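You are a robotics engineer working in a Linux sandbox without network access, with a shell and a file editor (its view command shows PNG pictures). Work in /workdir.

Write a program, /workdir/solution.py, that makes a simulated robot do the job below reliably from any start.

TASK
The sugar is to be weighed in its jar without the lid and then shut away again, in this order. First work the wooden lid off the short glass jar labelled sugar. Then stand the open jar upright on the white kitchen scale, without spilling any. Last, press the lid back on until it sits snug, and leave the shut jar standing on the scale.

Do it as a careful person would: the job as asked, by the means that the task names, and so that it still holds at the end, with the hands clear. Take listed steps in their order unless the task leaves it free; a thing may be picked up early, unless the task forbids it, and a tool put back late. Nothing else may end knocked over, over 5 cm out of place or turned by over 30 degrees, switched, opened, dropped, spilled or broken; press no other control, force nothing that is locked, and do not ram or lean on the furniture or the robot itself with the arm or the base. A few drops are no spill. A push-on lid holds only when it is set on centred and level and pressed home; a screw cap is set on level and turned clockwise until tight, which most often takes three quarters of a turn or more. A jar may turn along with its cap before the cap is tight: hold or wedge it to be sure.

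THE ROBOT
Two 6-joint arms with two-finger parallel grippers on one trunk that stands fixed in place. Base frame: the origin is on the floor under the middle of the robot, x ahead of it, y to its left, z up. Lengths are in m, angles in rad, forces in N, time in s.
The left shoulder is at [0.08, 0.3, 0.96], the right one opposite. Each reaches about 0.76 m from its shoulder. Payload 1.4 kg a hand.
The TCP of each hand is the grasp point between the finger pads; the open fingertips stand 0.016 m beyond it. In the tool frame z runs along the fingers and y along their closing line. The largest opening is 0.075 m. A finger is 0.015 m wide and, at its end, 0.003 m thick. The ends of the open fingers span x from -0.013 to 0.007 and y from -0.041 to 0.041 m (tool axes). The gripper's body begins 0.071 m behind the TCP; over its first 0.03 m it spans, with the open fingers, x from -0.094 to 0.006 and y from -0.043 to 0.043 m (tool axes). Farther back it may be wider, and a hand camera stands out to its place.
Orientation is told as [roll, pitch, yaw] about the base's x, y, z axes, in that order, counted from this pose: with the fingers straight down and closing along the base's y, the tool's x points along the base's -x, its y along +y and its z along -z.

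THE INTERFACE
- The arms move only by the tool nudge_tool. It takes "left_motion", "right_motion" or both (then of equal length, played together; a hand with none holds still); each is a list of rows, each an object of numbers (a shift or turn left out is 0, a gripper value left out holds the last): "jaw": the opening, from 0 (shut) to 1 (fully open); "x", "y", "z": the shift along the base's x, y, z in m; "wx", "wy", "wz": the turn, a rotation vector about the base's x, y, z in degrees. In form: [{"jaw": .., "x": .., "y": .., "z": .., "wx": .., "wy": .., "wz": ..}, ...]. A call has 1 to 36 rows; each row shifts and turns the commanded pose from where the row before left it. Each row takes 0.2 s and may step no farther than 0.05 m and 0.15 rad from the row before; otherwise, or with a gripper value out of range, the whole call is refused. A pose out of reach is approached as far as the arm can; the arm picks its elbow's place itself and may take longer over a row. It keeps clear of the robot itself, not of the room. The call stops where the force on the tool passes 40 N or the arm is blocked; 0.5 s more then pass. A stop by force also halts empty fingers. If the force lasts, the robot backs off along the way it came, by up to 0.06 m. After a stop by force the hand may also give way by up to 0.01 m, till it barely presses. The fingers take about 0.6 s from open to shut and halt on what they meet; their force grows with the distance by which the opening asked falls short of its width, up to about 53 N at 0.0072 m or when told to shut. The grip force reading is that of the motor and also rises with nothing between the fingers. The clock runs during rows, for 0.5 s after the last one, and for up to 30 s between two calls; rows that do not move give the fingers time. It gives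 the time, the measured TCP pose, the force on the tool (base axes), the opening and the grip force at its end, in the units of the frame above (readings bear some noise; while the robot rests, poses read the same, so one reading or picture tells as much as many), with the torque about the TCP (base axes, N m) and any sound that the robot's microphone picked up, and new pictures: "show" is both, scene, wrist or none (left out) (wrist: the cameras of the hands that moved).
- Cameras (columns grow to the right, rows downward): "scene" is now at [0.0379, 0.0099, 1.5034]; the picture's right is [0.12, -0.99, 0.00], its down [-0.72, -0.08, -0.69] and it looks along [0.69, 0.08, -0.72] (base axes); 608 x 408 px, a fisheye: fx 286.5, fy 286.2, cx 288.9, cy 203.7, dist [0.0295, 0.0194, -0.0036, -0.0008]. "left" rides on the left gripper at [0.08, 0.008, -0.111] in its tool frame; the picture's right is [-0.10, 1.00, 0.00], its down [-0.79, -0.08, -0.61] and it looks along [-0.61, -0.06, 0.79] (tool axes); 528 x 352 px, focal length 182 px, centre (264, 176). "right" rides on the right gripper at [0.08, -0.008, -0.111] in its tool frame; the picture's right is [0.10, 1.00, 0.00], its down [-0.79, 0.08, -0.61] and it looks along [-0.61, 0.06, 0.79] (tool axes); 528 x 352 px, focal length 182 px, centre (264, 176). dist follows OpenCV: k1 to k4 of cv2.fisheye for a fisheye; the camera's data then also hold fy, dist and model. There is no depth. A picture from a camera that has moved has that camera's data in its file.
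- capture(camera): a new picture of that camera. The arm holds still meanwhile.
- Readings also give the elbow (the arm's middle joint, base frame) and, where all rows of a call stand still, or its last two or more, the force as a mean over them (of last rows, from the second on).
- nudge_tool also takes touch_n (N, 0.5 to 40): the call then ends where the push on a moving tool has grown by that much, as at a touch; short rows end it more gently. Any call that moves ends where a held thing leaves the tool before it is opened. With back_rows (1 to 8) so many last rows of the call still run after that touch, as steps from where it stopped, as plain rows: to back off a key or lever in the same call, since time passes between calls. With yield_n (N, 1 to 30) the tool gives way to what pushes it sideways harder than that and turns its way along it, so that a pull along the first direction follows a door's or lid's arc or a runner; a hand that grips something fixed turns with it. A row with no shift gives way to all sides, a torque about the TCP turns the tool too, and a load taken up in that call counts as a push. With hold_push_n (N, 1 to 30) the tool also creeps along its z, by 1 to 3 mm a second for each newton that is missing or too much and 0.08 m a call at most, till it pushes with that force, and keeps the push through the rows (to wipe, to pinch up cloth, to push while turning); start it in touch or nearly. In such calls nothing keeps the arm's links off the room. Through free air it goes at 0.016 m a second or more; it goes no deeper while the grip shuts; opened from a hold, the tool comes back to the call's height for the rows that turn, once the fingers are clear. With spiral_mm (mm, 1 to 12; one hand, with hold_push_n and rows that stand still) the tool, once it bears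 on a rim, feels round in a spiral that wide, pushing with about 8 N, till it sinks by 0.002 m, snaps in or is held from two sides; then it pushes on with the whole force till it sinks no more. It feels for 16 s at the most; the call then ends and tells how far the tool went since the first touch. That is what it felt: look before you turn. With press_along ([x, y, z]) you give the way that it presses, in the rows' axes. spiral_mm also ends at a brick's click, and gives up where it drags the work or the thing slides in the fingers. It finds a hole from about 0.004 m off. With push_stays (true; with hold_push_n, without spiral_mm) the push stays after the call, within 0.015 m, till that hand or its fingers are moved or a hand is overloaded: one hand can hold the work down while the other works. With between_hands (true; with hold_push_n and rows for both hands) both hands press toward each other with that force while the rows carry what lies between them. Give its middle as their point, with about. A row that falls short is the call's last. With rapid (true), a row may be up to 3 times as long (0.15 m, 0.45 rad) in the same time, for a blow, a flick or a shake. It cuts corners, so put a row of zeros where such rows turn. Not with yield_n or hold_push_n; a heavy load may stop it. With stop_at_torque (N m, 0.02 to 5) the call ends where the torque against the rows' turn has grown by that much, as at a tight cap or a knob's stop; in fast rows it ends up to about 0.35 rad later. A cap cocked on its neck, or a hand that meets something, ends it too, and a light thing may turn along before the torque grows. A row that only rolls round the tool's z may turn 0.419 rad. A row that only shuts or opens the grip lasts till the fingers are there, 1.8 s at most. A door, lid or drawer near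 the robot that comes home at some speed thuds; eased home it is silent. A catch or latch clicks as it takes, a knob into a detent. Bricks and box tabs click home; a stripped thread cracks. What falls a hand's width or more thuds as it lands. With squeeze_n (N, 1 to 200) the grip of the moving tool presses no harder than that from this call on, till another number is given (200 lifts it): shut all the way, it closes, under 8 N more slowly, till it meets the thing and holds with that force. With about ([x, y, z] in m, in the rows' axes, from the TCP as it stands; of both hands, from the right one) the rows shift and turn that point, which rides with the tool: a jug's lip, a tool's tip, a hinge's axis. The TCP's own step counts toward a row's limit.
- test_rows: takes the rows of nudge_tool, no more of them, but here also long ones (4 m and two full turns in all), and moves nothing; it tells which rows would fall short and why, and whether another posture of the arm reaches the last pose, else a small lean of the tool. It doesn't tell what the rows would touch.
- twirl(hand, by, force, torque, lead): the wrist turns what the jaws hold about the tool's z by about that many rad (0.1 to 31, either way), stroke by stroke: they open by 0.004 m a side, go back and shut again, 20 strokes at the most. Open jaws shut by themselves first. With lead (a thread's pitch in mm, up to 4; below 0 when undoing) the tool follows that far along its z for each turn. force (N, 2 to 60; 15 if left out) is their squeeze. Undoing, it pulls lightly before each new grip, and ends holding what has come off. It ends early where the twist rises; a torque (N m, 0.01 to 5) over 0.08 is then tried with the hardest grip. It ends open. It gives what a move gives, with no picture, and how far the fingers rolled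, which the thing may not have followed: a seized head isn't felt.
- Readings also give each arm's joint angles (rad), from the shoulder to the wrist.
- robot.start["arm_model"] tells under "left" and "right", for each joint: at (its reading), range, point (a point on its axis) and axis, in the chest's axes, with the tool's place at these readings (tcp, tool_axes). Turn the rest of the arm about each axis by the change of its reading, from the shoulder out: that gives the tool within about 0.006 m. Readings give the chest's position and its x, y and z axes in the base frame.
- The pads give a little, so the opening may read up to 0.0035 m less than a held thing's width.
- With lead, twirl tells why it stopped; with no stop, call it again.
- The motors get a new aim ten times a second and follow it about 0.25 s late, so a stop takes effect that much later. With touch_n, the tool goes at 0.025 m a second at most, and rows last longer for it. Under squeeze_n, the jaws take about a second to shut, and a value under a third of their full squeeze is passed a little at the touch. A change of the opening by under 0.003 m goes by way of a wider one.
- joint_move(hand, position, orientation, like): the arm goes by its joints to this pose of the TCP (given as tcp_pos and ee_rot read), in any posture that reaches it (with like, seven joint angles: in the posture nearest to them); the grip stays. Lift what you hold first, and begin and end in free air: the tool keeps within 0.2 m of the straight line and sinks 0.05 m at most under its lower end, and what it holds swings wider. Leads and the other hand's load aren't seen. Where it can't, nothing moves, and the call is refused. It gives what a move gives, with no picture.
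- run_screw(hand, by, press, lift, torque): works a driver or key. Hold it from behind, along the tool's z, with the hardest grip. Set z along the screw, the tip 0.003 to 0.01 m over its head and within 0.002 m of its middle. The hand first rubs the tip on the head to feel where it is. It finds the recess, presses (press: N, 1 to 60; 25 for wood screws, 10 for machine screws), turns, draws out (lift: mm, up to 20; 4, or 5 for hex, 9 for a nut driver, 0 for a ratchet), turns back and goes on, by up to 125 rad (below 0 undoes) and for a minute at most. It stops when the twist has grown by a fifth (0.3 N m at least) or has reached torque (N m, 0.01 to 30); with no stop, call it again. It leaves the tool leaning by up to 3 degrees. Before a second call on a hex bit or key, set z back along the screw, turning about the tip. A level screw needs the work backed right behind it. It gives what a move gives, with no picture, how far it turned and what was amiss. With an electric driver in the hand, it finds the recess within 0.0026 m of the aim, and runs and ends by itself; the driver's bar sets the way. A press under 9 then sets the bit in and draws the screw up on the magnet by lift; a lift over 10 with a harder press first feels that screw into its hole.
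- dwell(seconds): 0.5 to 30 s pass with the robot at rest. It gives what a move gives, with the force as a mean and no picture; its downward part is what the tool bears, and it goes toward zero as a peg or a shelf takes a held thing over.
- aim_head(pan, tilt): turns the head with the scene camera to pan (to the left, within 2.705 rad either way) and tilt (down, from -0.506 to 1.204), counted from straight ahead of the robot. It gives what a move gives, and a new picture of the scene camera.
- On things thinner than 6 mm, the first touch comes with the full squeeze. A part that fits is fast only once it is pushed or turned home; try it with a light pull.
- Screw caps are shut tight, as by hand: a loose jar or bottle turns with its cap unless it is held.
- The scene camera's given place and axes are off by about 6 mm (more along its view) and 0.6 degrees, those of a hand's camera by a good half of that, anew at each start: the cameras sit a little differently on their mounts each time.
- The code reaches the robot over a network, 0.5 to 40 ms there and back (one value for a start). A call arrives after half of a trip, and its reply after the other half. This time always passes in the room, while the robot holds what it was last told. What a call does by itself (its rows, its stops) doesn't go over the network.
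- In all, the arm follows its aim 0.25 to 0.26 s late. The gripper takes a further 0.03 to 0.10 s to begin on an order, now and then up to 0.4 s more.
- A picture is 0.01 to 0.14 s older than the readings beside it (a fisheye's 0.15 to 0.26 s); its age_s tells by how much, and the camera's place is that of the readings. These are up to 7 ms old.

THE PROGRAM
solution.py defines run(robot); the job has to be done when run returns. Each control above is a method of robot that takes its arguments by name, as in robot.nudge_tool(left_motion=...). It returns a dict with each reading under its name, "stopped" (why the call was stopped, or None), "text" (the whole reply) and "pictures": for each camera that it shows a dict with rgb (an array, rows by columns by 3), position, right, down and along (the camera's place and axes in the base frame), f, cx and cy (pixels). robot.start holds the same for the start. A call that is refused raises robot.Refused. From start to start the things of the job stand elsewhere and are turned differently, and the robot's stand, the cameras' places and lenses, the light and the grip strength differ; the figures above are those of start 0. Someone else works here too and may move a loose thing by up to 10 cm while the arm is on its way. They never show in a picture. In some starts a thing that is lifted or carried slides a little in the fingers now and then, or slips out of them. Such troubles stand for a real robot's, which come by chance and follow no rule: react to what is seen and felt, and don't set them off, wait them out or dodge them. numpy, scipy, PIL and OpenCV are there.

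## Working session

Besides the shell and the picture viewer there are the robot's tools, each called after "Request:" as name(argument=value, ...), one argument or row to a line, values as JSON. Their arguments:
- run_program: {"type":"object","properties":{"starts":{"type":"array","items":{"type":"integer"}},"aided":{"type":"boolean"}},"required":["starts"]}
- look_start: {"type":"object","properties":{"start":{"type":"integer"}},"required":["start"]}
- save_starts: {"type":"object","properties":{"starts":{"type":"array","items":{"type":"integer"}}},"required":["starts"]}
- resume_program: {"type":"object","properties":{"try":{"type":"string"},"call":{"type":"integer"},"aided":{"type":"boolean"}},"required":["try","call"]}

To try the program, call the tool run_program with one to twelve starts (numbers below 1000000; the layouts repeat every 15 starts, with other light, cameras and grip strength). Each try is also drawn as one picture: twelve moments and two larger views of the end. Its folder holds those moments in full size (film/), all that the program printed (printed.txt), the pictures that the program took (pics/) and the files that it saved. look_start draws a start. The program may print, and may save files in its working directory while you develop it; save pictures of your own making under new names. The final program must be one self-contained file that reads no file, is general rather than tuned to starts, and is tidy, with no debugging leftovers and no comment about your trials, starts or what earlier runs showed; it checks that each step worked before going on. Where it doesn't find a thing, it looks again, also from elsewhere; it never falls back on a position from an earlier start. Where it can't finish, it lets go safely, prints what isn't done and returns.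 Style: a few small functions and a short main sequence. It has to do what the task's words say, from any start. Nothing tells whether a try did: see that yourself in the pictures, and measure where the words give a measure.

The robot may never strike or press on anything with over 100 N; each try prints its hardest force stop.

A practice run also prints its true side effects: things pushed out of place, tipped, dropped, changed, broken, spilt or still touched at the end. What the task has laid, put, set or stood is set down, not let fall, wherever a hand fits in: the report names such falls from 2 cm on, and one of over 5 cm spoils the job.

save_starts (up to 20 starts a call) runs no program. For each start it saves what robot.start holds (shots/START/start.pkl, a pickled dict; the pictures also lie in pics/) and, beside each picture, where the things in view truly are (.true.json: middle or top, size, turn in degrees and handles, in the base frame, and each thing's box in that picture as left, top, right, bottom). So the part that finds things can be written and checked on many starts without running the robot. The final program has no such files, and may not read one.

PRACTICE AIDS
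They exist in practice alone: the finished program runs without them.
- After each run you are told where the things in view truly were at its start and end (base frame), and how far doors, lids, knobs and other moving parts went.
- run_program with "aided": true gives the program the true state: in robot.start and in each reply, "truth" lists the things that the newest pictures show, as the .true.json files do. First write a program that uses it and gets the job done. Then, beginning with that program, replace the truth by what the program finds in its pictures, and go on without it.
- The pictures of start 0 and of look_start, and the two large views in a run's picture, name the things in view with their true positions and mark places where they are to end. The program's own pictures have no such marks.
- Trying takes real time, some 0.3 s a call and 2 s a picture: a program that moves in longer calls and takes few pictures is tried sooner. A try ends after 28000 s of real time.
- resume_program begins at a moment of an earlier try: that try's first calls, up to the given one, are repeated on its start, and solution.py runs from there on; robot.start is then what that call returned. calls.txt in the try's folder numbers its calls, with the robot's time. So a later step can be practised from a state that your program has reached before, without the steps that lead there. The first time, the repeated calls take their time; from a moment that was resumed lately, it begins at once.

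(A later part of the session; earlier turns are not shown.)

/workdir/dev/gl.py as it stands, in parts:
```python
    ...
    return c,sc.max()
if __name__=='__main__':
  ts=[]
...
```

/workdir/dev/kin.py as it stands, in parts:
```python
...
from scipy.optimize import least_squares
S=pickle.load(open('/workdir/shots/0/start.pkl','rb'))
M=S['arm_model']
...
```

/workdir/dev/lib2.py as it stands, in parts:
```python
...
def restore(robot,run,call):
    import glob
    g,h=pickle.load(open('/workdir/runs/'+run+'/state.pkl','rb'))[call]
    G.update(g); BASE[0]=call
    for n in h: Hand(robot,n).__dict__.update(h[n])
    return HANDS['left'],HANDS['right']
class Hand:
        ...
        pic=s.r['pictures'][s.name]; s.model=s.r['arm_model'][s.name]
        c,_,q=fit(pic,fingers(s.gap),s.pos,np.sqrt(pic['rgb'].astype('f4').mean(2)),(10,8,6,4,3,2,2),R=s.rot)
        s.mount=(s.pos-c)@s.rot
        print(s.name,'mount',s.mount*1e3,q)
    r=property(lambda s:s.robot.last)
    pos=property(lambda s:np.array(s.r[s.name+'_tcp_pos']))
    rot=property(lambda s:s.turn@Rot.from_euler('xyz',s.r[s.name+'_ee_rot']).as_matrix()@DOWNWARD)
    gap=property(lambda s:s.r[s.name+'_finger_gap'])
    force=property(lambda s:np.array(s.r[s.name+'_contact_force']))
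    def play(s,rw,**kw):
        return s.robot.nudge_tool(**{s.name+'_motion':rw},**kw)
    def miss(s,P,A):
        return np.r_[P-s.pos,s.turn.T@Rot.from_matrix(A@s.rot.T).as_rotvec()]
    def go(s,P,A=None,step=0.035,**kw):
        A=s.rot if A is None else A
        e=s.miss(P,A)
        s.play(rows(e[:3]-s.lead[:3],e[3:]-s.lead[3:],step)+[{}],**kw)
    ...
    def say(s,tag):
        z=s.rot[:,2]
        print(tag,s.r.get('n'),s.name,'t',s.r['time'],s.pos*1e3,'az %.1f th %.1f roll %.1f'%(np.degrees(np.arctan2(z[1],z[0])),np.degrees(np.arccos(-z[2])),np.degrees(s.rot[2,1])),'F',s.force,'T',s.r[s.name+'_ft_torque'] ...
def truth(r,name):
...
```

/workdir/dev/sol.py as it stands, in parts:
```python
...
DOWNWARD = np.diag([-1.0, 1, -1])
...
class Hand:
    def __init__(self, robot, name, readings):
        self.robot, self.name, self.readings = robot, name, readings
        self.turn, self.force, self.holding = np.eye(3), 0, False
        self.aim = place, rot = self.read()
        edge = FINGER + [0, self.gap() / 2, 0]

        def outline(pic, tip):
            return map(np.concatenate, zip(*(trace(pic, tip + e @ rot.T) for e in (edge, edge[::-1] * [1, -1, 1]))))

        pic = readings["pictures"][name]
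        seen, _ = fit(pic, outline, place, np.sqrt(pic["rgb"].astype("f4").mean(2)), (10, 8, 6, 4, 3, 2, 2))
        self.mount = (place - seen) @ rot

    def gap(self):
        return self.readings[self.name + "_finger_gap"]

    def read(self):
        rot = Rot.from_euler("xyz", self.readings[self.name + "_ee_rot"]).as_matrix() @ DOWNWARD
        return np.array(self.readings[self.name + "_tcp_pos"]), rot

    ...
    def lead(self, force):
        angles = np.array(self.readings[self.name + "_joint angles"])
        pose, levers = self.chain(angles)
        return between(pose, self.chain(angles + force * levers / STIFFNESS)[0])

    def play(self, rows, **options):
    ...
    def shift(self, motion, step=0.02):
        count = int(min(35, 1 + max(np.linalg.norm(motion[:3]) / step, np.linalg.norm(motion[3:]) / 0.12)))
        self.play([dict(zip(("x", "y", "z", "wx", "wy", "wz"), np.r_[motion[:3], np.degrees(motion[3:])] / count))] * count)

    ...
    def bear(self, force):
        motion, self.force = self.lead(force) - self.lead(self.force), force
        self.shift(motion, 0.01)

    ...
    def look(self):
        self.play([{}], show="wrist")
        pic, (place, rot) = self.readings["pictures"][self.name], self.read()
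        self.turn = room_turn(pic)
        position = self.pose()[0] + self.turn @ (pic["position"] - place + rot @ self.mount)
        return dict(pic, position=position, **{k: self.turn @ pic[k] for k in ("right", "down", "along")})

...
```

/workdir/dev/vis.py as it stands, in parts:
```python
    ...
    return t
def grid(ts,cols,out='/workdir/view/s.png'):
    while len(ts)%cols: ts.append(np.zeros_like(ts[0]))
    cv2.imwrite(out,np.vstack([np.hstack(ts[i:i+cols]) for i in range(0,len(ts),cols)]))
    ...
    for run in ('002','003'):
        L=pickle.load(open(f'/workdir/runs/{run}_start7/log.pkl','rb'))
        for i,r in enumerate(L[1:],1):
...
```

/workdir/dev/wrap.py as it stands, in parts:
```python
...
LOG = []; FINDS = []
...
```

```bash
cd /workdir/dev; cat > util.py <<'E'
from sol import *
import glob, pickle
np.set_printoptions(precision=1,suppress=True,linewidth=220)
def folder(run): return glob.glob('/workdir/runs/'+run)[0]
def load(run): return pickle.load(open(folder(run)+'/log.pkl','rb'))
def finds(run): return pickle.load(open(folder(run)+'/finds.pkl','rb'))
def truth(r,name): return ([o for o in r.get('truth') or [] if o['name']==name] or [None])[0]
def views(run):
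    out={}
    for i,r in enumerate(load(run),1):
        if 'view' in r: out[r.get('n',i)]=dict(r['view'],rgb=r['pictures'][r['view']['hand']]['rgb'],truth=r.get('truth'),r=r)
    return out
def crop(pic,uv,size=300,margin=0.65,gamma=0.7,pts=None,res=None,lines=(),label=None):
    im=pic['rgb'][...,::-1]; m=(uv.min(0)+uv.max(0))/2; r=max(np.ptp(uv,axis=0))*margin; s=size/2/r
    k=1 if 'dist' in pic else -1
    M=np.array([[k*s,0,size/2-k*s*m[0]],[0,k*s,size/2-k*s*m[1]]])
    t=cv2.warpAffine(im,M,(size,size),flags=cv2.INTER_CUBIC); t=(255*(t/255.)**gamma).astype('u1')
    if pts is not None:
        for i,p in enumerate(pts): cv2.circle(t,tuple((M@[*p,1]).round().astype(int)),1,(0,255,0) if res is None or abs(res[i])<.8 else (0,0,255),-1 if size<400 else 0)
    for l in lines: cv2.polylines(t,[(np.c_[l,np.ones(len(l))]@M.T).round().astype('i4')],False,(0,255,255),1)
    if label: cv2.putText(t,str(label),(3,13),0,.45,(0,255,255))
    return t
def whole(pic,label=None,size=(528,352)):
    t=cv2.resize(np.ascontiguousarray(pic['rgb'][::(1 if 'dist' in pic else -1),::(1 if 'dist' in pic else -1),::-1]),size); t=(255*(t/255.)**0.75).astype('u1')
    if label: cv2.putText(t,str(label),(3,13),0,.45,(0,255,255))
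    return t
def grid(ts,cols,out='/workdir/view/s.png'):
    ts=list(ts)
    while len(ts)%cols: ts.append(np.zeros_like(ts[0]))
    cv2.imwrite(out,np.vstack([np.hstack(ts[i:i+cols]) for i in range(0,len(ts),cols)]))
def trail(run,a,b):
    log=load(run); cmd={}
    for r in log:
        k,kw=r['args']
        for h in ('left','right'):
            if h+'_tcp_pos' not in r: continue
            p=np.array(r[h+'_tcp_pos']); A=Rot.from_euler('xyz',r[h+'_ee_rot'])
            if h not in cmd:
                S=pickle.load(open('/workdir/shots/0/start.pkl','rb')); cmd[h]=[np.array([0.397,0.3 if h=='left' else -0.3,0.887]),Rot.identity()]
            rows=kw.get(h+'_motion')
            if not rows: continue
            d=np.zeros(6)
            for w in rows:
                v=np.array([w.get(c,0) for c in ('x','y','z','wx','wy','wz')]); d+=v
                cmd[h]=[cmd[h][0]+v[:3],Rot.from_rotvec(v[3:],degrees=True)*cmd[h][1]]
            if a<=r['n']<=b:
                z=(A.as_matrix()@DOWNWARD)[:,2]
                print(r['n'],r.get('where','')[-22:],h[0],len(rows),'d',d[:3]*1e3,d[3:],'at',p*1e3,'th %.1f'%np.degrees(np.arccos(-z[2])),'lead',(cmd[h][0]-p)*1e3,np.degrees((cmd[h][1]*A.inv()).as_rotvec()),'F',np.array(r[h+'_contact_force']),r[h+'_finger_gap'],r[h+'_grip_force'],r.get('heard') or '',(r['stopped'] or '')[:60])
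            if r['stopped'] or 'reach' in r['text']: cmd[h]=[p,A]
if __name__=='__main__':
    import sys; trail(sys.argv[1],int(sys.argv[2]),int(sys.argv[3]))
E
python util.py 014_start3 28 36; echo; python util.py 014_start0 66 80; echo; python util.py 014_start1 161 184;echo; python util.py 014_start5 76 93; grep spot_edge ../runs/014*/printed.txt
```

```text
28 fetch/close_in/reach l 1 d [0.5 0.1 1.7] [-0.1 -0.2  0. ] at [587.8 249.4 935.1] th 65.4 lead [4.  0.6 3.4] [-0.7 -1.1  0.2] F [ 0.8 -0.5 -1.1] 0.075 0.2  
29 fetch/close_in/look l 1 d [0. 0. 0.] [0. 0. 0.] at [587.8 249.3 935.2] th 65.4 lead [4.  0.7 3.3] [-0.7 -1.1  0.2] F [ 0.6 -0.2 -1.7] 0.075 0.1  
30 fetch/close_in/grip l 3 d [0. 0. 0.] [0. 0. 0.] at [587.7 249.2 935.2] th 65.4 lead [4.1 0.8 3.3] [-0.7 -1.1  0.3] F [ 2.9 -0.5  0.1] 0.07 55.6  
31 fetch/reach/go l 6 d [14.8 -0.5 50.7] [-0.7 -6.7  0.3] at [598.7 248.2 979. ] th 70.4 lead [ 7.9  1.3 10.2] [-0.8 -2.9  0.2] F [-6.   1.3  0.1] 0.0672 54.6  
32 fetch/reach l 2 d [ -9.9   1.7 -26.4] [0.4 4.6 0. ] at [598.4 249.4 977.9] th 70.3 lead [ -1.7   1.8 -15. ] [-0.3  1.5  0.1] F [-1.7 -0.1  1.9] 0.0672 54.2  
33 fetch/reach l 2 d [ -9.6   0.5 -25.3] [ 0.4  4.4 -0.2] at [598.2 250.  977.4] th 70.2 lead [-11.1   1.7 -39.8] [ 0.1  5.9 -0.2] F [ 0.6 -0.1  6.4] 0.0672 54.1  
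34 fetch/reach l 2 d [ -9.4  -0.1 -24.8] [ 0.5  4.3 -0.3] at [598.1 250.1 976.1] th 70.2 lead [-20.3   1.5 -63.3] [ 0.6 10.2 -0.3] F [-5.6  0.5  7.3] 0.0672 54.8  
35 fetch/reach l 2 d [ -9.3  -0.2 -23.5] [ 0.5  4.3 -0.1] at [602.4 248.7 975.3] th 70.5 lead [-33.9   2.7 -86. ] [ 1.  14.8 -0.4] F [-6.5  1.3  9.3] 0.0672 54.0  
36 fetch/reach l 2 d [-13.6   1.2 -22.7] [ 0.4  4.6 -0.1] at [605.  248.3 978.4] th 71.4 lead [ -50.1    4.3 -111.8] [ 1.5 20.4 -0.5] F [ 0.7 -0.1 -0.2] 0.0672 54.3  stopped in row 2 (left hand): the arm was blocked; the comma

66 open_jar/close_in/look r 1 d [0. 0. 0.] [0. 0. 0.] at [549.4   0.3 995. ] th 79.0 lead [-0.2  1.7 -2.3] [-0.1  1.3  0.2] F [-5.  -2.7  0.4] 0.0751 0.1  
67 open_jar/close_in/grip r 3 d [0. 0. 0.] [0. 0. 0.] at [549.5   0.3 995. ] th 79.0 lead [-0.3  1.7 -2.3] [-0.1  1.2  0.2] F [-2.7 -1.5  1.2] 0.0691 52.4  
68 open_jar/bear l 2 d [ -2.7   1.4 -11.3] [0.9 1.8 0. ] at [565.2   5.6 895.1] th 88.4 lead [ -2.9   7.9 -21.3] [1.9 3.2 0.4] F [-0.5 -0.9  3.5] 0.0705 52.9  
69 open_jar/bear r 1 d [1.5 1.  8.6] [ 0.6 -1.5  0.2] at [549.8   0.  995.7] th 79.0 lead [0.9 2.9 5.5] [ 0.5 -0.2  0.3] F [-0.1 -1.1  0.8] 0.0691 53.0  
70 open_jar/bear l 2 d [ -3.    1.5 -11.2] [0.9 1.8 0. ] at [565.    5.2 894.8] th 88.4 lead [ -5.7   9.8 -32.2] [2.8 5.  0.5] F [-1.3  0.2  4.5] 0.0705 53.0  
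71 open_jar/bear r 1 d [1.4 0.9 8.6] [ 0.6 -1.5  0.2] at [549.8   0.1 995.9] th 79.1 lead [ 2.3  3.7 14. ] [ 1.  -1.7  0.5] F [-5. -3. -1.] 0.0691 52.7  
72 open_jar/bear l 2 d [ -3.3   1.7 -11.1] [0.9 1.8 0. ] at [565.    5.4 894.6] th 88.4 lead [ -9.   11.3 -43.1] [3.8 6.8 0.4] F [0.2 0.4 3.6] 0.0705 53.1  
73 open_jar/bear r 1 d [1.2 0.8 8.7] [ 0.6 -1.5  0.2] at [549.6   0.2 996.5] th 79.1 lead [ 3.7  4.5 22.1] [ 1.6 -3.3  0.7] F [-6.2 -2.  -4.1] 0.0691 52.8  
74 open_jar/bear l 2 d [ -3.5   1.8 -11. ] [0.9 1.8 0. ] at [564.9   5.5 894.1] th 88.5 lead [-12.4  13.  -53.6] [4.8 8.7 0.5] F [-2.8  0.9  5.9] 0.0704 52.8  
75 open_jar/bear r 1 d [1.  0.8 8.7] [ 0.6 -1.5  0.2] at [549.7   0.5 996.9] th 79.2 lead [ 4.6  5.  30.4] [ 2.1 -4.6  0.9] F [ 2.  -0.8 -3.1] 0.0691 52.7  
76 open_jar/bear l 2 d [ -3.8   2.  -10.8] [0.9 1.8 0. ] at [564.7   5.4 893.8] th 88.5 lead [-16.1  15.1 -64.1] [ 5.7 10.5  0.6] F [-2.2  1.3  6.5] 0.0704 52.8  
77 open_jar/bear r 1 d [0.8 0.7 8.8] [ 0.6 -1.5  0.2] at [549.2   0.6 997.4] th 79.2 lead [ 6.   5.6 38.6] [ 2.7 -6.1  1.2] F [ 1.1 -0.7 -5.5] 0.0691 53.0  
78 open_jar/bear l 2 d [ -4.1   2.1 -10.7] [0.9 1.8 0. ] at [564.7   5.5 893.4] th 88.5 lead [-20.1  17.1 -74.5] [ 6.6 12.3  0.7] F [-3.1  0.5  8.1] 0.0704 53.3  
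79 open_jar/bear r 1 d [0.7 0.7 8.8] [ 0.6 -1.5  0.2] at [549.4   0.6 997.8] th 79.2 lead [ 6.4  6.3 47. ] [ 3.2 -7.6  1.3] F [ 1.9 -1.8 -3.9] 0.0691 52.8  
80 open_jar/bear l 2 d [ -4.4   2.2 -10.6] [0.9 1.8 0. ] at [565.1   4.4 896. ] th 89.1 lead [-24.9  20.4 -87.6] [ 7.9 14.6  0.7] F [0.2 0.5 0.2] 0.0704 53.2  stopped in row 2 (left hand): the arm was blocked; the comma

161 shut_jar/reach/go r 1 d [-0.4 -0.1  0.1] [-0. -0. -0.] at [ 672.9 -112.3 1018.8] th 76.1 lead [4.9 0.5 3.6] [ 0.5 -0.5  0.4] F [-5.7 -1.3 -1.3] 0.0681 59.2  
162 shut_jar/reach r 1 d [ 0.2  0.1 -0.9] [-0.1  0.  -0.1] at [ 673.  -112.3 1018.8] th 76.1 lead [5.  0.6 2.7] [ 0.4 -0.5  0.3] F [-3.5 -0.3  0.3] 0.0681 58.7  
163 shut_jar/reach r 1 d [ 0.1  0.1 -0.9] [-0.1  0.  -0.1] at [ 673.  -112.3 1018.8] th 76.1 lead [5.1 0.8 1.8] [ 0.3 -0.5  0.2] F [-3.3  0.3 -0.2] 0.0681 59.1  
164 shut_jar/reach r 1 d [ 0.1  0.1 -0.9] [-0.1  0.  -0.1] at [ 672.4 -112.1 1017.5] th 75.6 lead [5.8 0.7 2.3] [ 0.6 -0.8  0.2] F [-5.8 -0.7 -1.1] 0.0681 59.2  
165 shut_jar/reach r 1 d [ 0.7 -0.1  0.4] [ 0.3 -0.3 -0. ] at [ 673.4 -112.4 1019.6] th 76.1 lead [5.5 0.9 0.6] [ 0.7 -0.7  0.1] F [ 0.  -0.2  0.7] 0.0681 58.8  
166 shut_jar/reach r 1 d [-0.3  0.2 -1.7] [ 0.2  0.2 -0.1] at [ 673.1 -110.9 1020.1] th 76.2 lead [ 5.5 -0.4 -1.6] [ 0.6 -0.6 -0. ] F [ 0.6 -0.1 -0.5] 0.0681 58.5  
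167 shut_jar/reach r 1 d [-0.  -1.3 -2.2] [-0.2  0.1 -0.1] at [ 673.9 -112.9 1019. ] th 76.3 lead [ 4.7  0.4 -2.6] [ 0.5 -0.4  0.1] F [1.5 0.5 2.9] 0.0681 58.9  
168 shut_jar/reach r 1 d [-0.8  0.7 -1.1] [-0.1  0.2  0.2] at [ 673.7 -112.5 1018.4] th 76.3 lead [ 4.1  0.7 -3.1] [ 0.4 -0.2  0.3] F [0.8 1.1 2.3] 0.0681 59.4  
169 shut_jar/reach r 1 d [-0.6  0.3 -0.5] [-0.1  0.2  0.2] at [ 672.1 -112.2 1014.6] th 75.6 lead [5.1 0.7 0.2] [ 0.5 -0.6  0.4] F [-3.9 -1.2  0.2] 0.0681 59.4  
170 shut_jar/reach/go r 3 d [ 0.  0. -8.] [0. 0. 0.] at [ 672.6 -112.4 1010.9] th 75.7 lead [ 4.6  0.9 -4.1] [ 0.5 -0.5  0.4] F [ 0.8 -0.1  1.7] 0.0681 59.2  
171 shut_jar/reach r 1 d [ 0.5  0.2 -1. ] [ 0.1 -0.3  0.1] at [ 672.3 -112.5 1008.6] th 76.0 lead [ 5.4  1.2 -2.7] [ 0.5 -0.5  0.4] F [ 0.2 -0.6  1. ] 0.0681 58.9  
172 shut_jar/reach r 1 d [0.8 0.3 1.3] [0.1 0.  0. ] at [ 672.9 -112.9 1006.9] th 76.0 lead [5.6 1.9 0.3] [ 0.6 -0.6  0.5] F [-9.7 -1.8 -1.6] 0.0681 58.4  
173 shut_jar/reach/go r 2 d [ 0.  0. -7.] [0. 0. 0.] at [ 674.  -112.2 1006.5] th 76.4 lead [ 4.5  1.2 -6.3] [ 0.5 -0.1  0.4] F [ 0.5 -0.6  3. ] 0.0681 58.7  
174 shut_jar/reach r 1 d [-0.9  0.  -3.6] [-0.1  0.4  0. ] at [ 674.3 -112.1 1006.1] th 77.0 lead [ 3.3  1.2 -9.5] [0.2 0.9 0.5] F [-3.4 -1.2  1.2] 0.0681 59.1  
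175 shut_jar/reach r 1 d [-1.2 -0.1 -3.2] [-0.3  0.9  0.1] at [ 674.3 -112.  1006.1] th 76.9 lead [  2.1   1.  -12.6] [0.1 1.7 0.5] F [-3.4  0.   1. ] 0.0681 59.0  
176 shut_jar/reach/go r 2 d [ 0.  0. -7.] [0. 0. 0.] at [ 675.4 -111.9  997.3] th 76.4 lead [  1.    0.9 -10.8] [0.2 1.3 0.3] F [0.9 1.  0.9] 0.0681 59.3  
177 shut_jar/reach r 1 d [-2.3 -0.3 -1.4] [-0.1  0.4 -0.2] at [ 675.  -111.1  996.8] th 76.6 lead [ -0.9  -0.2 -11.7] [0.  1.8 0.2] F [3.8 0.2 1.5] 0.0681 58.6  
178 shut_jar/reach r 1 d [-1.9 -1.1 -0.9] [-0.1  0.5 -0.2] at [ 675.2 -112.3  996.4] th 76.8 lead [ -3.   -0.1 -12.1] [-0.2  2.6  0.1] F [7.3 2.5 3.1] 0.0681 59.2  
179 shut_jar/look r 1 d [0. 0. 0.] [0. 0. 0.] at [ 675.1 -112.   996.5] th 76.8 lead [ -2.9  -0.4 -12.2] [-0.2  2.6  0. ] F [5.  1.3 2.3] 0.0681 59.2  
180 shut_jar/look l 1 d [0. 0. 0.] [0. 0. 0.] at [ 598.   -23.  1067.9] th 80.8 lead [-1.4 -0.5  8. ] [-0.1 -0.8 -0.4] F [ 0.2 -0.4 -1. ] 0.0748 0.1  
181 shut_jar/bear r 2 d [ -4.3  -1.2 -17.8] [-0.6  2.9 -0.1] at [ 674.9 -111.6  995.9] th 76.7 lead [ -7.   -2.  -29.4] [-0.9  5.3 -0. ] F [2.9 0.3 3.4] 0.0681 59.4  
182 shut_jar/bear r 2 d [ -5.   -1.4 -17.5] [-0.7  2.9 -0.1] at [ 674.6 -111.8  995.2] th 76.7 lead [-11.7  -3.2 -46.2] [-1.6  8.2 -0. ] F [3.1 0.2 5.1] 0.0681 58.8  
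183 shut_jar/bear r 2 d [ -5.6  -1.5 -17.1] [-0.7  2.9 -0.1] at [ 674.7 -111.5  994.1] th 76.4 lead [-17.4  -5.  -62.3] [-2.  10.9 -0.2] F [2.1 1.6 5. ] 0.0681 58.4  
184 shut_jar/bear r 2 d [ -6.3  -1.7 -16.8] [-0.7  2.9 -0.1] at [ 675.9 -110.2  999.1] th 77.2 lead [-24.9  -8.  -84. ] [-2.9 14.6 -0.5] F [ 0.  -0.6 -0.3] 0.0681 58.5  stopped in row 2 (right hand): the arm was blocked; the comm

76 open_jar/close_in/grip r 3 d [0. 0. 0.] [0. 0. 0.] at [599.3  44.3 998.6] th 79.8 lead [-1.6 -0.8 -4.7] [-0.7  1.2 -0.4] F [-5.6 -2.7 -0.2] 0.0698 58.8  
77 open_jar/bear l 2 d [ -2.7   1.  -11.3] [0.7 1.9 0. ] at [610.4  49.4 897.4] th 88.9 lead [-3.8  2.5 -4.6] [-0.1  0.8 -0.5] F [-2.8  0.2  2. ] 0.0709 59.5  
78 open_jar/bear r 2 d [1.3 0.9 9.9] [ 0.7 -1.6  0.2] at [599.4  44.6 999.3] th 79.8 lead [-0.4 -0.2  4.5] [ 0.1 -0.4 -0.3] F [-4.4 -2.9 -0.4] 0.0698 59.2  
79 open_jar/bear l 2 d [ -3.    1.  -11.2] [0.6 1.9 0. ] at [610.   48.8 896.9] th 88.9 lead [ -6.4   4.1 -15.3] [ 0.5  2.8 -0.4] F [-0.8  0.8  4.6] 0.0709 58.9  
80 open_jar/bear r 2 d [ 1.1  0.9 10. ] [ 0.7 -1.6  0.2] at [599.4  44.6 999.7] th 79.7 lead [ 0.8  0.6 14.1] [ 0.8 -1.9 -0.1] F [-0.9 -2.  -0.9] 0.0698 59.1  
81 open_jar/bear l 2 d [ -3.3   1.2 -11.1] [0.7 1.9 0. ] at [610.   49.2 896.4] th 88.8 lead [ -9.7   4.9 -25.9] [ 1.1  4.6 -0.4] F [-2.3 -0.1  2.9] 0.0709 59.4  
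82 open_jar/bear r 2 d [ 0.9  0.8 10. ] [ 0.7 -1.6  0.2] at [ 599.4   44.5 1000.1] th 79.8 lead [ 1.7  1.5 23.7] [ 1.4 -3.4  0. ] F [-3.7 -2.7 -2.9] 0.0698 58.8  
83 open_jar/bear l 2 d [ -3.6   1.3 -11. ] [0.7 1.9 0. ] at [609.8  48.7 895.9] th 88.8 lead [-13.1   6.7 -36.4] [ 1.7  6.4 -0.4] F [-2.2  1.5  4.9] 0.0709 59.1  
84 open_jar/bear r 2 d [ 0.7  0.7 10.1] [ 0.7 -1.6  0.2] at [ 599.6   44.5 1000.6] th 79.8 lead [ 2.2  2.2 33.2] [ 2.1 -4.9  0.3] F [-5.7 -2.  -4.1] 0.0698 59.6  
85 open_jar/bear l 2 d [ -3.9   1.4 -10.9] [0.7 1.9 0. ] at [610.1  49.5 895.8] th 88.7 lead [-17.3   7.2 -47.2] [ 2.3  8.2 -0.3] F [0.5 0.  6.2] 0.0709 58.9  
86 open_jar/bear r 2 d [ 0.5  0.6 10.1] [ 0.7 -1.6  0.2] at [ 599.6   44.5 1001.4] th 79.9 lead [ 2.7  2.8 42.6] [ 2.7 -6.4  0.4] F [-2.4 -1.9 -4.9] 0.0698 59.0  
87 open_jar/bear l 2 d [ -4.2   1.5 -10.7] [0.7 1.9 0. ] at [609.7  49.  895. ] th 88.6 lead [-21.1   9.2 -57.1] [ 3.  10.1 -0.3] F [-3.   0.4  7.4] 0.0709 58.9  
88 open_jar/bear r 2 d [ 0.3  0.5 10.2] [ 0.7 -1.6  0.2] at [ 599.6   44.4 1001.9] th 80.0 lead [ 3.   3.4 52.2] [ 3.3 -7.9  0.7] F [-3.9 -3.  -7.2] 0.0698 58.9  
89 open_jar/bear l 2 d [ -4.5   1.6 -10.6] [0.7 1.9 0. ] at [609.7  49.  894.5] th 88.5 lead [-25.6  10.7 -67.2] [ 3.6 11.8 -0.3] F [-3.9  0.9  7.5] 0.0709 59.3  
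90 open_jar/bear r 2 d [ 0.1  0.4 10.2] [ 0.7 -1.6  0.2] at [ 599.9   44.5 1003. ] th 80.1 lead [ 2.7  3.7 61.3] [ 4.  -9.3  0.8] F [ 9.9  2.1 -4.2] 0.0698 59.5  
91 open_jar/bear l 2 d [ -4.8   1.7 -10.4] [0.7 1.9 0. ] at [609.6  49.  894.3] th 88.5 lead [-30.3  12.4 -77.4] [ 4.3 13.7 -0.2] F [-2.5  1.   9.2] 0.0709 59.6  
92 open_jar/bear r 2 d [-0.1  0.3 10.2] [ 0.7 -1.6  0.2] at [ 600.    44.6 1003.3] th 80.0 lead [ 2.5  3.9 71.2] [  4.6 -10.9   1. ] F [ 2.2 -0.4 -6.4] 0.0698 59.0  
93 open_jar/bear l 2 d [ -5.    1.7 -10.3] [0.7 1.9 0. ] at [610.8  49.6 898.1] th 89.2 lead [-36.5  13.5 -91.5] [ 5.2 16.3 -0.5] F [-0.4  0.4  0.3] 0.0708 59.1 pop stopped in row 2 (left hand): the arm was blocked; the comma
../runs/014_start0/printed.txt:       spot_edge 0.518
../runs/014_start1/printed.txt:       spot_edge 0.586
../runs/014_start2/printed.txt:       spot_edge 0.792
../runs/014_start3/printed.txt:       spot_edge 0.792
../runs/014_start5/printed.txt:       spot_edge 0.568
../runs/014_start6/printed.txt:       spot_edge 0.754
```

```bash
cd /workdir/dev; python util.py 012_start4 150 168 | cut -c1-200; cat ../runs/014_start3/calls.txt | sed -n 29,33p | cut -c1-300; python - <<'E'
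from util import *
log=load('014_start3'); print(log[30]['text'])
ts=[whole(views('014_start%d'%s)[6],s) for s in (0,3)]+[whole(v,k) for k,v in views('014_start3').items() if k in (29,38)]
grid(ts,2)
E
```

```text
150  r 1 d [1.1 0.4 1.3] [ 0.  -0.3 -0.4] at [ 607.4  -57.7 1044.6] th 84.8 lead [-210.7 -254.5 -182.3] [-24.2  83.1 -30.5] F [-3.6 -1.1 -2.6] 0.0698 57.0  
151  r 1 d [ 1.  -0.1  1. ] [ 0.  -0.3  0. ] at [ 608.1  -58.6 1045.4] th 85.0 lead [-210.4 -253.7 -182.1] [-24.   83.1 -30.7] F [-2.9 -0.7  0.4] 0.0698 56.4  
152  r 1 d [0. 0. 0.] [0. 0. 0.] at [ 608.1  -58.5 1045.4] th 85.0 lead [-210.4 -253.8 -182.1] [-24.   83.1 -30.7] F [-3.6 -1.1 -0.3] 0.0698 56.8  
153  r 2 d [ 0.3  0.7 -2.8] [ 0.1 -0.1 -0.1] at [ 608.7  -58.1 1043.3] th 85.0 lead [-210.7 -253.5 -182.8] [-23.9  83.  -30.6] F [-3.2 -0.8 -0.2] 0.0698 57.4  
154  r 1 d [0. 0. 0.] [0. 0. 0.] at [ 608.7  -58.1 1043.3] th 85.0 lead [-210.7 -253.5 -182.8] [-23.9  83.  -30.6] F [-3.3 -1.4  0.7] 0.0698 56.8  
155  r 3 d [-0.3  0.3 -3.7] [ 0.  -0.2 -0.1] at [ 609.9  -57.4 1044. ] th 85.7 lead [-212.2 -253.9 -187.2] [-23.5  83.7 -30.7] F [-0.7 -1.3  2. ] 0.0698 56.4  
156  r 1 d [-1.5 -0.4 -4.4] [-0.1  0.6  0.1] at [ 609.3  -57.4 1042.6] th 85.6 lead [-213.1 -254.3 -190.2] [-23.9  84.1 -30.7] F [-0.3  0.1  0.5] 0.0698 57.1  
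157  r 1 d [-0.9 -0.4 -3. ] [-0.   0.5 -0. ] at [ 609.   -58.2 1041.2] th 85.7 lead [-213.7 -253.9 -191.8] [-24.1  84.7 -30.7] F [-3.7 -1.3  0.2] 0.0698 56.7  
158  r 1 d [0. 0. 0.] [0. 0. 0.] at [ 609.   -58.2 1041.4] th 85.7 lead [-213.7 -253.9 -192. ] [-24.   84.8 -30.6] F [-0.5 -0.5  0.6] 0.0698 56.8  
159  r 2 d [ -1.6  -0.6 -12.3] [-0.7  2.  -0. ] at [ 609.   -58.2 1040.7] th 85.7 lead [-215.3 -254.5 -203.6] [-25.3  86.4 -31. ] F [0.4 0.2 2.7] 0.0698 56.1  
160  r 2 d [ -1.7  -0.7 -12.3] [-0.7  2.  -0. ] at [ 608.5  -57.2 1040.1] th 85.6 lead [-216.5 -256.2 -215.3] [-26.6  88.1 -31.2] F [0.9 1.7 2.8] 0.0698 57.2  
161  r 2 d [ -1.6  -0.7 -12.3] [-0.7  2.  -0. ] at [ 609.1  -58.7 1039.2] th 85.6 lead [-218.7 -255.4 -226.8] [-27.9  89.7 -31.3] F [1.5 0.2 4.3] 0.0698 56.9  
162  r 2 d [ -1.7  -0.7 -12.3] [-0.7  2.  -0. ] at [ 609.5  -57.2 1037.8] th 85.1 lead [-220.8 -257.5 -237.7] [-29.2  90.8 -31.6] F [-6.5 -2.   4.2] 0.0698 56.3  
163  r 2 d [ -1.7  -0.7 -12.3] [-0.7  2.  -0. ] at [ 610.2  -57.1 1036.9] th 84.8 lead [-223.2 -258.3 -249. ] [-30.4  92.3 -31.7] F [-7.  -3.5  6. ] 0.0698 56.5  
164  r 2 d [ -1.7  -0.7 -12.3] [-0.7  2.  -0. ] at [ 611.5  -55.3 1036.2] th 84.7 lead [-226.3 -260.8 -260.6] [-31.6  93.9 -32. ] F [-3.1 -1.4  7.3] 0.0698 56.4  
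165  r 2 d [ -1.8  -0.7 -12.3] [-0.7  2.  -0. ] at [ 614.4  -54.4 1035.1] th 84.6 lead [-230.9 -262.4 -271.8] [-33.1  95.4 -32.1] F [-3.9 -2.7  8.5] 0.0698 56.5  
166  r 2 d [ -1.8  -0.7 -12.3] [-0.7  2.  -0. ] at [ 615.9  -53.5 1034.2] th 84.7 lead [-234.2 -264.  -283.3] [-34.5  97.1 -32.4] F [-5.7 -2.9  9.4] 0.0698 56.6  
167  r 2 d [ -1.8  -0.7 -12.4] [-0.7  2.  -0. ] at [ 618.6  -52.5 1033.5] th 84.8 lead [-238.7 -265.7 -294.9] [-35.9  98.9 -32.8] F [-5.2 -2.1 11.5] 0.0698 56.7  
168  r 2 d [ -1.8  -0.7 -12.4] [-0.7  2.  -0. ] at [ 620.1  -51.5 1031. ] th 84.5 lead [-241.9 -267.4 -304.8] [-37.2 100.3 -32.8] F [-5.3 -2.5 11.9] 0.0698 56.5 snap 
29 30.3 s nudge_tool
30 31.7 s nudge_tool
31 33.8 s nudge_tool
32 34.8 s nudge_tool
33 35.7 s nudge_tool
time: 33.8
left_tcp_pos: [0.5987, 0.2482, 0.979]
left_ee_rot: [-0.016, -1.229, -0.088]
left_contact_force: [-6.0, 1.3, 0.1]
left_ft_torque: [-0.11, -0.14, -0.04]
left_finger_gap: 0.0672
left_grip_force: 54.6
left_joint angles: [0.093, 0.318, 0.0, 1.943, -0.347, 1.56, 0.002]
left_elbow: [0.1634, 0.2891, 1.2099]
right_tcp_pos: [0.3612, -0.3611, 1.0664]
right_ee_rot: [-0.003, -0.428, -0.003]
right_contact_force: [0.7, 0.9, -0.4]
right_ft_torque: [-0.01, -0.04, -0.04]
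right_finger_gap: 0.0748
right_grip_force: 0.2
right_joint angles: [-0.218, -0.038, 0.0, 1.527, 1.234, 1.485, -0.195]
right_elbow: [0.0697, -0.3016, 1.2237]
left joints allow a turn about the tool's z of: [2.094, -1.92]
chest position: [-0.0, 0.0, 0.96]
chest axes: [[1.0, 0.0, 0.0], [0.0, 1.0, 0.0], [0.0, 0.0, 1.0]]
head pan, tilt: [0.0, 0.852]
```

View /workdir/view/s.png

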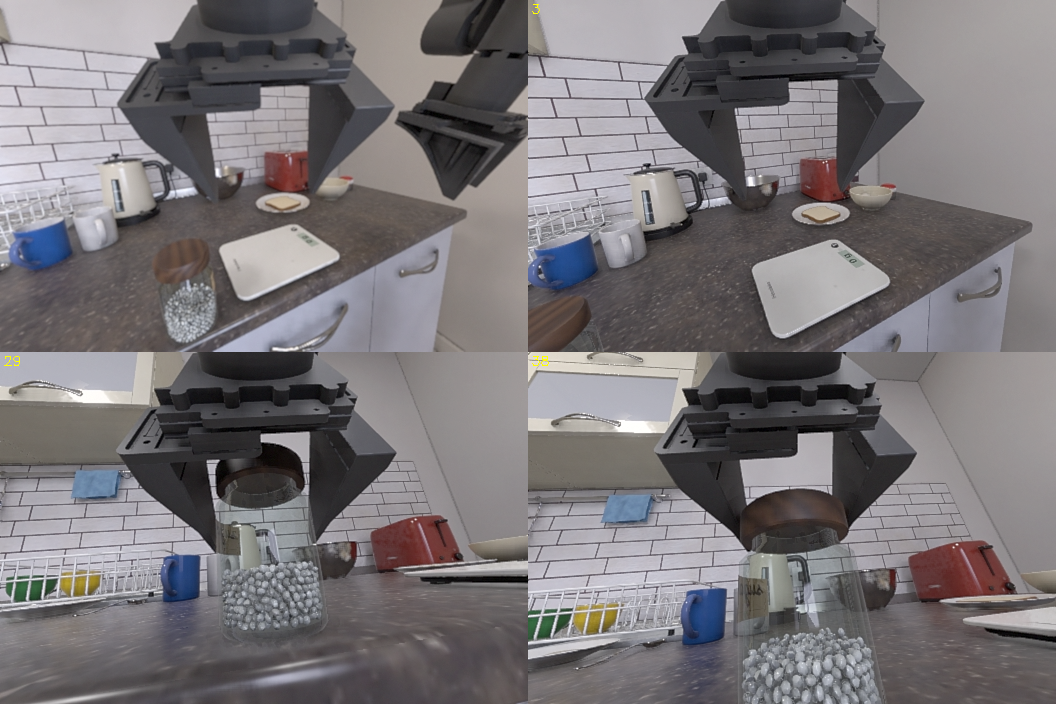

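```bash
cd /workdir/dev; cat > xhead.py <<'E'

def _hands(robot):
    S=pickle.load(open('/workdir/shots/0/start.pkl','rb'))
    readings=dict(robot.start,sounds='',arm_model=S['arm_model']); out=[]
    for n in ('left','right'):
        h=Hand.__new__(Hand); h.robot,h.name,h.readings=robot,n,readings
        h.turn,h.force,h.holding,h.mount=np.eye(3),0,False,np.zeros(3); h.aim=h.read(); out.append(h)
    return out
def _say(h,tag):
    p,A=h.read(); z=A[:,2]
    print(tag,len(LOG),h.name,p*1e3,'th %.1f roll %.1f'%(np.degrees(np.arccos(-z[2])),np.degrees(A[2,1])),'F',np.array(h.readings[h.name+'_contact_force']),'T',h.readings[h.name+'_ft_torque'],h.gap())
E
cat > x1.py <<'E'
def _run(robot):
    L,R=_hands(robot)
    L.bear(-3); R.bear(2); _say(R,'pull')
    z=R.read()[1][:,2]; at=0
    for deg in (2,4,6,8,10,12):
        for s in (1,-1):
            for part in (0.5,1):
                R.shift(np.r_[0,0,0,z*np.radians(s*deg*part-at)]); at=s*deg*part; _say(R,'roll %.0f'%at); _say(L,'      ')
                if 'pop' in L.readings['sounds']: R.look(); return
    R.look()
E
cat sol.py wrap.py xhead.py x1.py > ../solution.py
```

```text
(no output)
```

Request:
resume_program(
  try="014_start0",
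  call=67,
  aided=true,
)

```text
start 0: the program ran to its end; ended at 72 s after 4 calls; force stops 0; side effects: jar sugar is still touched; jar sugar/cap is still touched; picture: runs/015_start0/film.png
truly, at the start (base frame, m): sugar jar middle [0.513, -0.002, 0.934], turned 5.0 degrees; kitchen scale pan top [0.58, -0.162, 0.898], turned 0.0 degrees; kitchen scale middle [0.58, -0.18, 0.889], turned 0.0 degrees; cutlery drawer middle [0.698, 0.285, 0.743], slid to 0.0 (shut 0.0, open 0.4); sugar jar lid middle [0.513, -0.002, 0.987], turned 5.0 degrees; left food cupboard door middle [0.513, -0.214, 0.475], turned to 0.0 degrees (shut 0.0, open 95.0); slice of bread middle [0.834, -0.35, 0.893]; side plate middle [0.835, -0.35, 0.89], turned -90.0 degrees; teaspoon middle [0.805, 0.405, 0.887], turned -18.0 degrees
truly, at the end (base frame, m): sugar jar middle [0.556, 0.004, 0.934], turned 1.0 degrees; kitchen scale pan top [0.58, -0.162, 0.898], turned 0.0 degrees; sugar jar lid middle [0.556, 0.004, 0.989], turned 1.0 degrees; kitchen scale middle [0.58, -0.18, 0.889], turned 0.0 degrees; cutlery drawer middle [0.698, 0.285, 0.743], slid to 0.0 (shut 0.0, open 0.4); mug middle [0.865, 0.205, 0.927], turned -155.0 degrees; mug middle [0.835, 0.305, 0.927], turned 170.0 degrees; kettle switch middle [0.963, 0.113, 0.918], turned to 0.0 degrees (shut 0.0, open 14.0)
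truly, parts that move: cutlery drawer slides from 0 (shut) to 400 (open) mm: 0 at the start, 0 to 0 on the way, 0 at the end; left food cupboard door turns from 0 (shut) to 95 (open) degrees: 0 at the start, 0 to 0 on the way, 0 at the end; kettle switch turns from 0 (shut) to 14 (open) degrees: 0 at the start, 0 to 0 on the way, 0 at the end
pull 2 right [549.4   0.6 994.5] th 79.0 roll 2.6 F [-3.6 -1.7 -3.5] T [0.09, -0.12, 0.12] 0.0688
   !! 3  None ['heard: pop']
roll 1 3 right [549.8   0.5 995. ] th 79.2 roll 2.7 F [-4.7 -2.3  2.6] T [0.11, -0.01, -0.03] 0.0688
       3 left [564.2   5.7 893.3] th 88.1 roll -2.2 F [-0.6  0.   4.4] T [-0.01, 0.06, -0.01] 0.0701
4  right t 72 [553.6  -2.7 991. ] az 70 th 78.1 roll 0.2 turn [-2.2 -2.1 -0.1] gap 0.0688 [('jar', array([556.,   4., 880.]), 0), ('lid', array([556.,   4., 882.]), 0)]
```

```bash
cd /workdir/dev; cat > x1.py <<'E'
def _run(robot):
    L,R=_hands(robot)
    L.bear(-3); R.bear(2); _say(R,'pull')
    for i in range(3): R.play([{}]*3); _say(R,'wait')
    z=R.read()[1][:,2]
    for i in range(16):
        if 'pop' in L.readings['sounds']: break
        R.shift(np.r_[0,0,0,z*np.radians(0.5)]); _say(R,'roll %.1f'%(i/2+.5)); _say(L,'      ')
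    R.look()
E
cat sol.py wrap.py xhead.py x1.py > ../solution.py
```

```text
(no output)
```

Request:
resume_program(
  try="014_start5",
  call=76,
  aided=true,
)

```text
start 5: the program ran to its end; ended at 84 s after 8 calls; force stops 0; side effects: jar sugar is still touched; jar sugar/cap is still touched; picture: runs/016_start5/film.png
truly, at the start (base frame, m): sugar jar middle [0.619, 0.2, 0.934], turned 13.0 degrees; kitchen scale pan top [0.63, -0.112, 0.898], turned 0.0 degrees; sugar jar lid middle [0.619, 0.2, 0.987], turned 13.0 degrees; kitchen scale middle [0.63, -0.13, 0.889], turned 0.0 degrees; kitchen scale tare button middle [0.685, -0.216, 0.899], slid to -0.0 (shut 0.0, open 0.002); cutlery drawer middle [0.748, 0.335, 0.743], slid to 0.0 (shut 0.0, open 0.4)
truly, at the end (base frame, m): sugar jar middle [0.608, 0.049, 0.934], turned -17.0 degrees; kitchen scale pan top [0.63, -0.112, 0.898], turned 0.0 degrees; sugar jar lid middle [0.608, 0.05, 0.989], turned -18.0 degrees; kitchen scale middle [0.63, -0.13, 0.889], turned 0.0 degrees; kitchen scale tare button middle [0.685, -0.216, 0.899], slid to -0.0 (shut 0.0, open 0.002); cutlery drawer middle [0.748, 0.335, 0.743], slid to 0.0 (shut 0.0, open 0.4); mug middle [0.915, 0.255, 0.927], turned -155.0 degrees; mug middle [0.885, 0.355, 0.927], turned 170.0 degrees; kettle switch middle [1.013, 0.163, 0.918], turned to 0.0 degrees (shut 0.0, open 14.0); slice of bread middle [0.884, -0.3, 0.893]; side plate middle [0.885, -0.3, 0.89], turned -90.0 degrees
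truly, parts that move: kitchen scale tare button slides from 0 (shut) to 2 (open) mm: -0 at the start, -0 to -0 on the way, -0 at the end; cutlery drawer slides from 0 (shut) to 400 (open) mm: 0 at the start, 0 to 0 on the way, 0 at the end; kettle switch turns from 0 (shut) to 14 (open) degrees: 0 at the start, 0 to 0 on the way, 0 at the end
pull 2 right [598.8  44.3 998.2] th 79.5 roll 3.1 F [ 3.5  1.1 -0.6] T [-0.01, 0.12, 0.04] 0.0698
wait 3 right [598.8  44.3 998.1] th 79.5 roll 3.1 F [ 3.4  0.4 -0.3] T [-0.04, 0.12, 0.08] 0.0698
wait 4 right [598.8  44.3 998.1] th 79.5 roll 3.1 F [ 2.7 -0.4  0.5] T [-0.03, 0.13, 0.08] 0.0698
wait 5 right [598.9  44.3 998.1] th 79.5 roll 3.1 F [3.4 0.5 0.5] T [-0.02, 0.13, 0.03] 0.0698
roll 0.5 6 right [598.8  44.2 998. ] th 79.5 roll 3.1 F [-0.3  0.  -1.4] T [-0.02, -0.05, 0.05] 0.0698
       6 left [610.6  49.4 897.9] th 89.0 roll -1.6 F [-3.8  0.6  4.2] T [-0.01, -0.02, 0.06] 0.0711
   !! 7  None ['heard: pop']
roll 1.0 7 right [ 599.    44.8 1000.1] th 79.9 roll 3.5 F [-2.7 -1.9 -0.6] T [-0.05, 0.02, 0.02] 0.0698
       7 left [610.8  49.5 897.9] th 89.0 roll -1.6 F [-2.5  0.8  4.8] T [-0.06, -0.05, 0.04] 0.071
8  right t 84 [603.5  40.1 992.6] az 70 th 78.1 roll 0.6 turn [-2.7 -2.  -0.3] gap 0.0698 [('jar', array([608.,  49., 880.]), 0), ('lid', array([608.,  50., 882.]), 1)]
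```

Request:
resume_program(
  try="014_start0",
  call=67,
  aided=true,
)

```text
start 0: the program ran to its end; ended at 76 s after 7 calls; force stops 0; side effects: jar sugar is still touched; jar sugar/cap is still touched; picture: runs/017_start0/film.png
truly, at the start (base frame, m): sugar jar middle [0.513, -0.002, 0.934], turned 5.0 degrees; kitchen scale pan top [0.58, -0.162, 0.898], turned 0.0 degrees; kitchen scale middle [0.58, -0.18, 0.889], turned 0.0 degrees; cutlery drawer middle [0.698, 0.285, 0.743], slid to 0.0 (shut 0.0, open 0.4); sugar jar lid middle [0.513, -0.002, 0.987], turned 5.0 degrees; left food cupboard door middle [0.513, -0.214, 0.475], turned to 0.0 degrees (shut 0.0, open 95.0); slice of bread middle [0.834, -0.35, 0.893]; side plate middle [0.835, -0.35, 0.89], turned -90.0 degrees; teaspoon middle [0.805, 0.405, 0.887], turned -18.0 degrees
truly, at the end (base frame, m): sugar jar middle [0.556, 0.004, 0.934], turned 1.0 degrees; kitchen scale pan top [0.58, -0.162, 0.898], turned 0.0 degrees; sugar jar lid middle [0.557, 0.004, 0.99], turned 1.0 degrees; kitchen scale middle [0.58, -0.18, 0.889], turned 0.0 degrees; cutlery drawer middle [0.698, 0.285, 0.743], slid to 0.0 (shut 0.0, open 0.4); mug middle [0.865, 0.205, 0.927], turned -155.0 degrees; mug middle [0.835, 0.305, 0.927], turned 170.0 degrees; kettle switch middle [0.963, 0.113, 0.918], turned to 0.0 degrees (shut 0.0, open 14.0)
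truly, parts that move: cutlery drawer slides from 0 (shut) to 400 (open) mm: 0 at the start, 0 to 0 on the way, 0 at the end; left food cupboard door turns from 0 (shut) to 95 (open) degrees: 0 at the start, 0 to 0 on the way, 0 at the end; kettle switch turns from 0 (shut) to 14 (open) degrees: 0 at the start, 0 to 0 on the way, 0 at the end
pull 2 right [549.4   0.5 994.4] th 79.1 roll 2.6 F [-5.1 -1.9 -2.7] T [0.1, -0.19, 0.18] 0.0688
wait 3 right [549.4   0.6 994.3] th 79.1 roll 2.6 F [-5.4 -2.6 -2.6] T [0.07, -0.18, 0.09] 0.0688
wait 4 right [549.3   0.8 994.4] th 79.1 roll 2.6 F [-2.2 -1.6 -1. ] T [0.09, 0.06, 0.16] 0.0688
wait 5 right [549.3   0.8 994.3] th 79.0 roll 2.7 F [-2.1 -1.8 -0.9] T [0.07, 0.05, 0.15] 0.0688
   !! 6  None ['heard: pop']
roll 0.5 6 right [550.3   1.2 997.2] th 79.3 roll 2.7 F [-4.4 -2.1 -1.8] T [-0.02, -0.03, -0.05] 0.0688
       6 left [564.5   6.  893.3] th 88.2 roll -2.1 F [-0.8 -0.1  6.4] T [0.07, 0.23, -0.06] 0.0701
7  right t 76 [553.6  -2.2 991.8] az 70 th 78.0 roll 0.1 turn [-2.1 -1.9 -0.1] gap 0.0688 [('jar', array([556.,   4., 880.]), 0), ('lid', array([557.,   4., 883.]), 0)]
```

```bash
cd /workdir/dev; cat > x2.py <<'E'
def _run(robot):
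    L,R=_hands(robot); _say(R,'start')
    for f in (4,7,10,13):
        R.play([{}]*12,hold_push_n=f,press_along=[0,0,-1]); _say(R,'push %d'%f); print(R.readings['text'].split('chest')[0][-200:])
        R.look(); _say(R,'after')
        if 'snap' in R.readings['sounds']: break
E
cat sol.py wrap.py xhead.py x2.py > ../solution.py
```

```text
(no output)
```

Request:
resume_program(
  try="014_start1",
  call=180,
  aided=true,
)

```text
start 1: the program crashed; ended at 188 s after 7 calls; force stops 0; side effects: jar sugar/cap is still touched; picture: runs/018_start1/film.png
truly, at the start (base frame, m): sugar jar middle [0.672, 0.193, 0.934], turned 143.0 degrees; kitchen scale pan top [0.68, -0.112, 0.898], turned 0.0 degrees; sugar jar lid middle [0.672, 0.193, 0.987], turned 143.0 degrees; kitchen scale middle [0.68, -0.13, 0.889], turned 0.0 degrees; cutlery drawer middle [0.798, 0.335, 0.743], slid to 0.0 (shut 0.0, open 0.4)
truly, at the end (base frame, m): sugar jar middle [0.683, -0.105, 0.952], turned 126.0 degrees; kitchen scale pan top [0.68, -0.112, 0.898], turned 0.0 degrees; sugar jar lid middle [0.68, -0.105, 1.014], turned 80.0 degrees; kitchen scale middle [0.68, -0.13, 0.889], turned 0.0 degrees; slice of bread middle [0.934, -0.3, 0.893]; side plate middle [0.935, -0.3, 0.89], turned -90.0 degrees
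truly, parts that move: cutlery drawer slides from 0 (shut) to 400 (open) mm: 0 at the start, 0 to 0 on the way, 0 at the end; kettle switch turns from 0 (shut) to 14 (open) degrees: 0 at the start, 0 to 0 on the way, 0 at the end
77 [ 675.5 -105.4 1012.5] az 35 th 81.4 roll -1.5 turn [ 2.  -1.4  0.9] gap 0.0678 [('jar', array([ 668., -109.,  898.]), 0), ('lid', array([ 667., -111.,  907.]), 4)]
after 2 right [ 675.4 -111.3 1003.4] th 79.2 roll -2.4 F [ 0.5 -0.1  2.5] T [-0.01, 0.0, 0.01] 0.0678
push 7 3 right [ 677.7 -110.4  995.3] th 80.9 roll -3.0 F [-0.5 -0.3  6.4] T [-0.05, 0.17, -0.02] 0.0678
0678
right_grip_force: 59.2
right_joint angles: [0.211, 0.684, 0.0, 1.477, -0.419, 1.196, -0.117]
right_elbow: [0.2431, -0.2579, 1.166]
right joints allow a turn about the tool's z of: [2.094, -1.92]

4  right t 181 [ 677.4 -104.6 1004.2] az 35 th 83.1 roll -2.1 turn [ 2.  -1.3  0.9] gap 0.0678 [('jar', array([ 669., -110.,  898.]), 0), ('lid', array([ 669., -110.,  900.]), 6)]
after 4 right [ 677.7 -110.4  995.3] th 80.9 roll -3.0 F [-1.4  0.8  6.2] T [-0.06, 0.18, 0.01] 0.0678
push 10 5 right [ 683.7 -107.4  995.6] th 84.9 roll -4.3 F [-1.6 -0.2  8.6] T [-0.02, 0.18, 0.04] 0.0678
678
right_grip_force: 59.4
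right_joint angles: [0.211, 0.714, 0.0, 1.497, -0.546, 1.192, -0.112]
right_elbow: [0.2505, -0.2574, 1.1595]
right joints allow a turn about the tool's z of: [2.094, -1.92]

6  right t 185 [ 682.6 -102.1 1005.3] az 35 th 87.3 roll -3.6 turn [ 1.9 -1.5  1.2] gap 0.0678 [('jar', array([ 675., -108.,  898.]), 0), ('lid', array([ 674., -108.,  902.]), 10)]
after 6 right [ 683.8 -108.3  995.9] th 85.0 roll -4.4 F [-1.4 -1.2  8.4] T [-0.02, 0.24, 0.05] 0.0678
   !! 7  stopped in row 12 (right hand): the arm was blocked; the commanded pose is now the measured one ['stops so far: 1', 'stopped in row 12 (right hand): the arm was blocked; the commanded pose is now the measured one']
Traceback (most recent call last):
  File "solution.py", line 494, in run
    try: _run(_Rec(robot))
         ~~~~^^^^^^^^^^^^^
  File "solution.py", line 511, in _run
    R.play([{}]*12,hold_push_n=f,press_along=[0,0,-1]); _say(R,'push %d'%f); print(R.readings['text'].split('chest')[0][-200:])
    ~~~~~~^^^^^^^^^^^^^^^^^^^^^^^^^^^^^^^^^^^^^^^^^^^^
  File "solution.py", line 274, in play
    raise Trouble(f"the {self.name} hand was stopped: {reply['stopped']}")
<run_path>.Trouble: the right hand was stopped: stopped in row 12 (right hand): the arm was blocked; the commanded pose is now the measured one
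```

```bash
cd /workdir/dev; cat > x2.py <<'E'
def _run(robot):
    L,R=_hands(robot); _say(R,'start')
    for f in (7,8.5,10,12,14,16):
        leads=[R.lead(-x) for x in np.r_[np.linspace(0,f,9),f,f,np.linspace(f,0,6)]]
        rows=[dict(zip(("x", "y", "z", "wx", "wy", "wz"), np.r_[m[:3], np.degrees(m[3:])])) for m in np.diff(leads,axis=0)]
        try: R.play(rows)
        except Trouble as e: print(e)
        _say(R,'push %d'%f); print(R.readings['time'])
        R.look()
        if 'snap' in R.readings['sounds']: break
E
cat sol.py wrap.py xhead.py x2.py > ../solution.py
```

```text
(no output)
```

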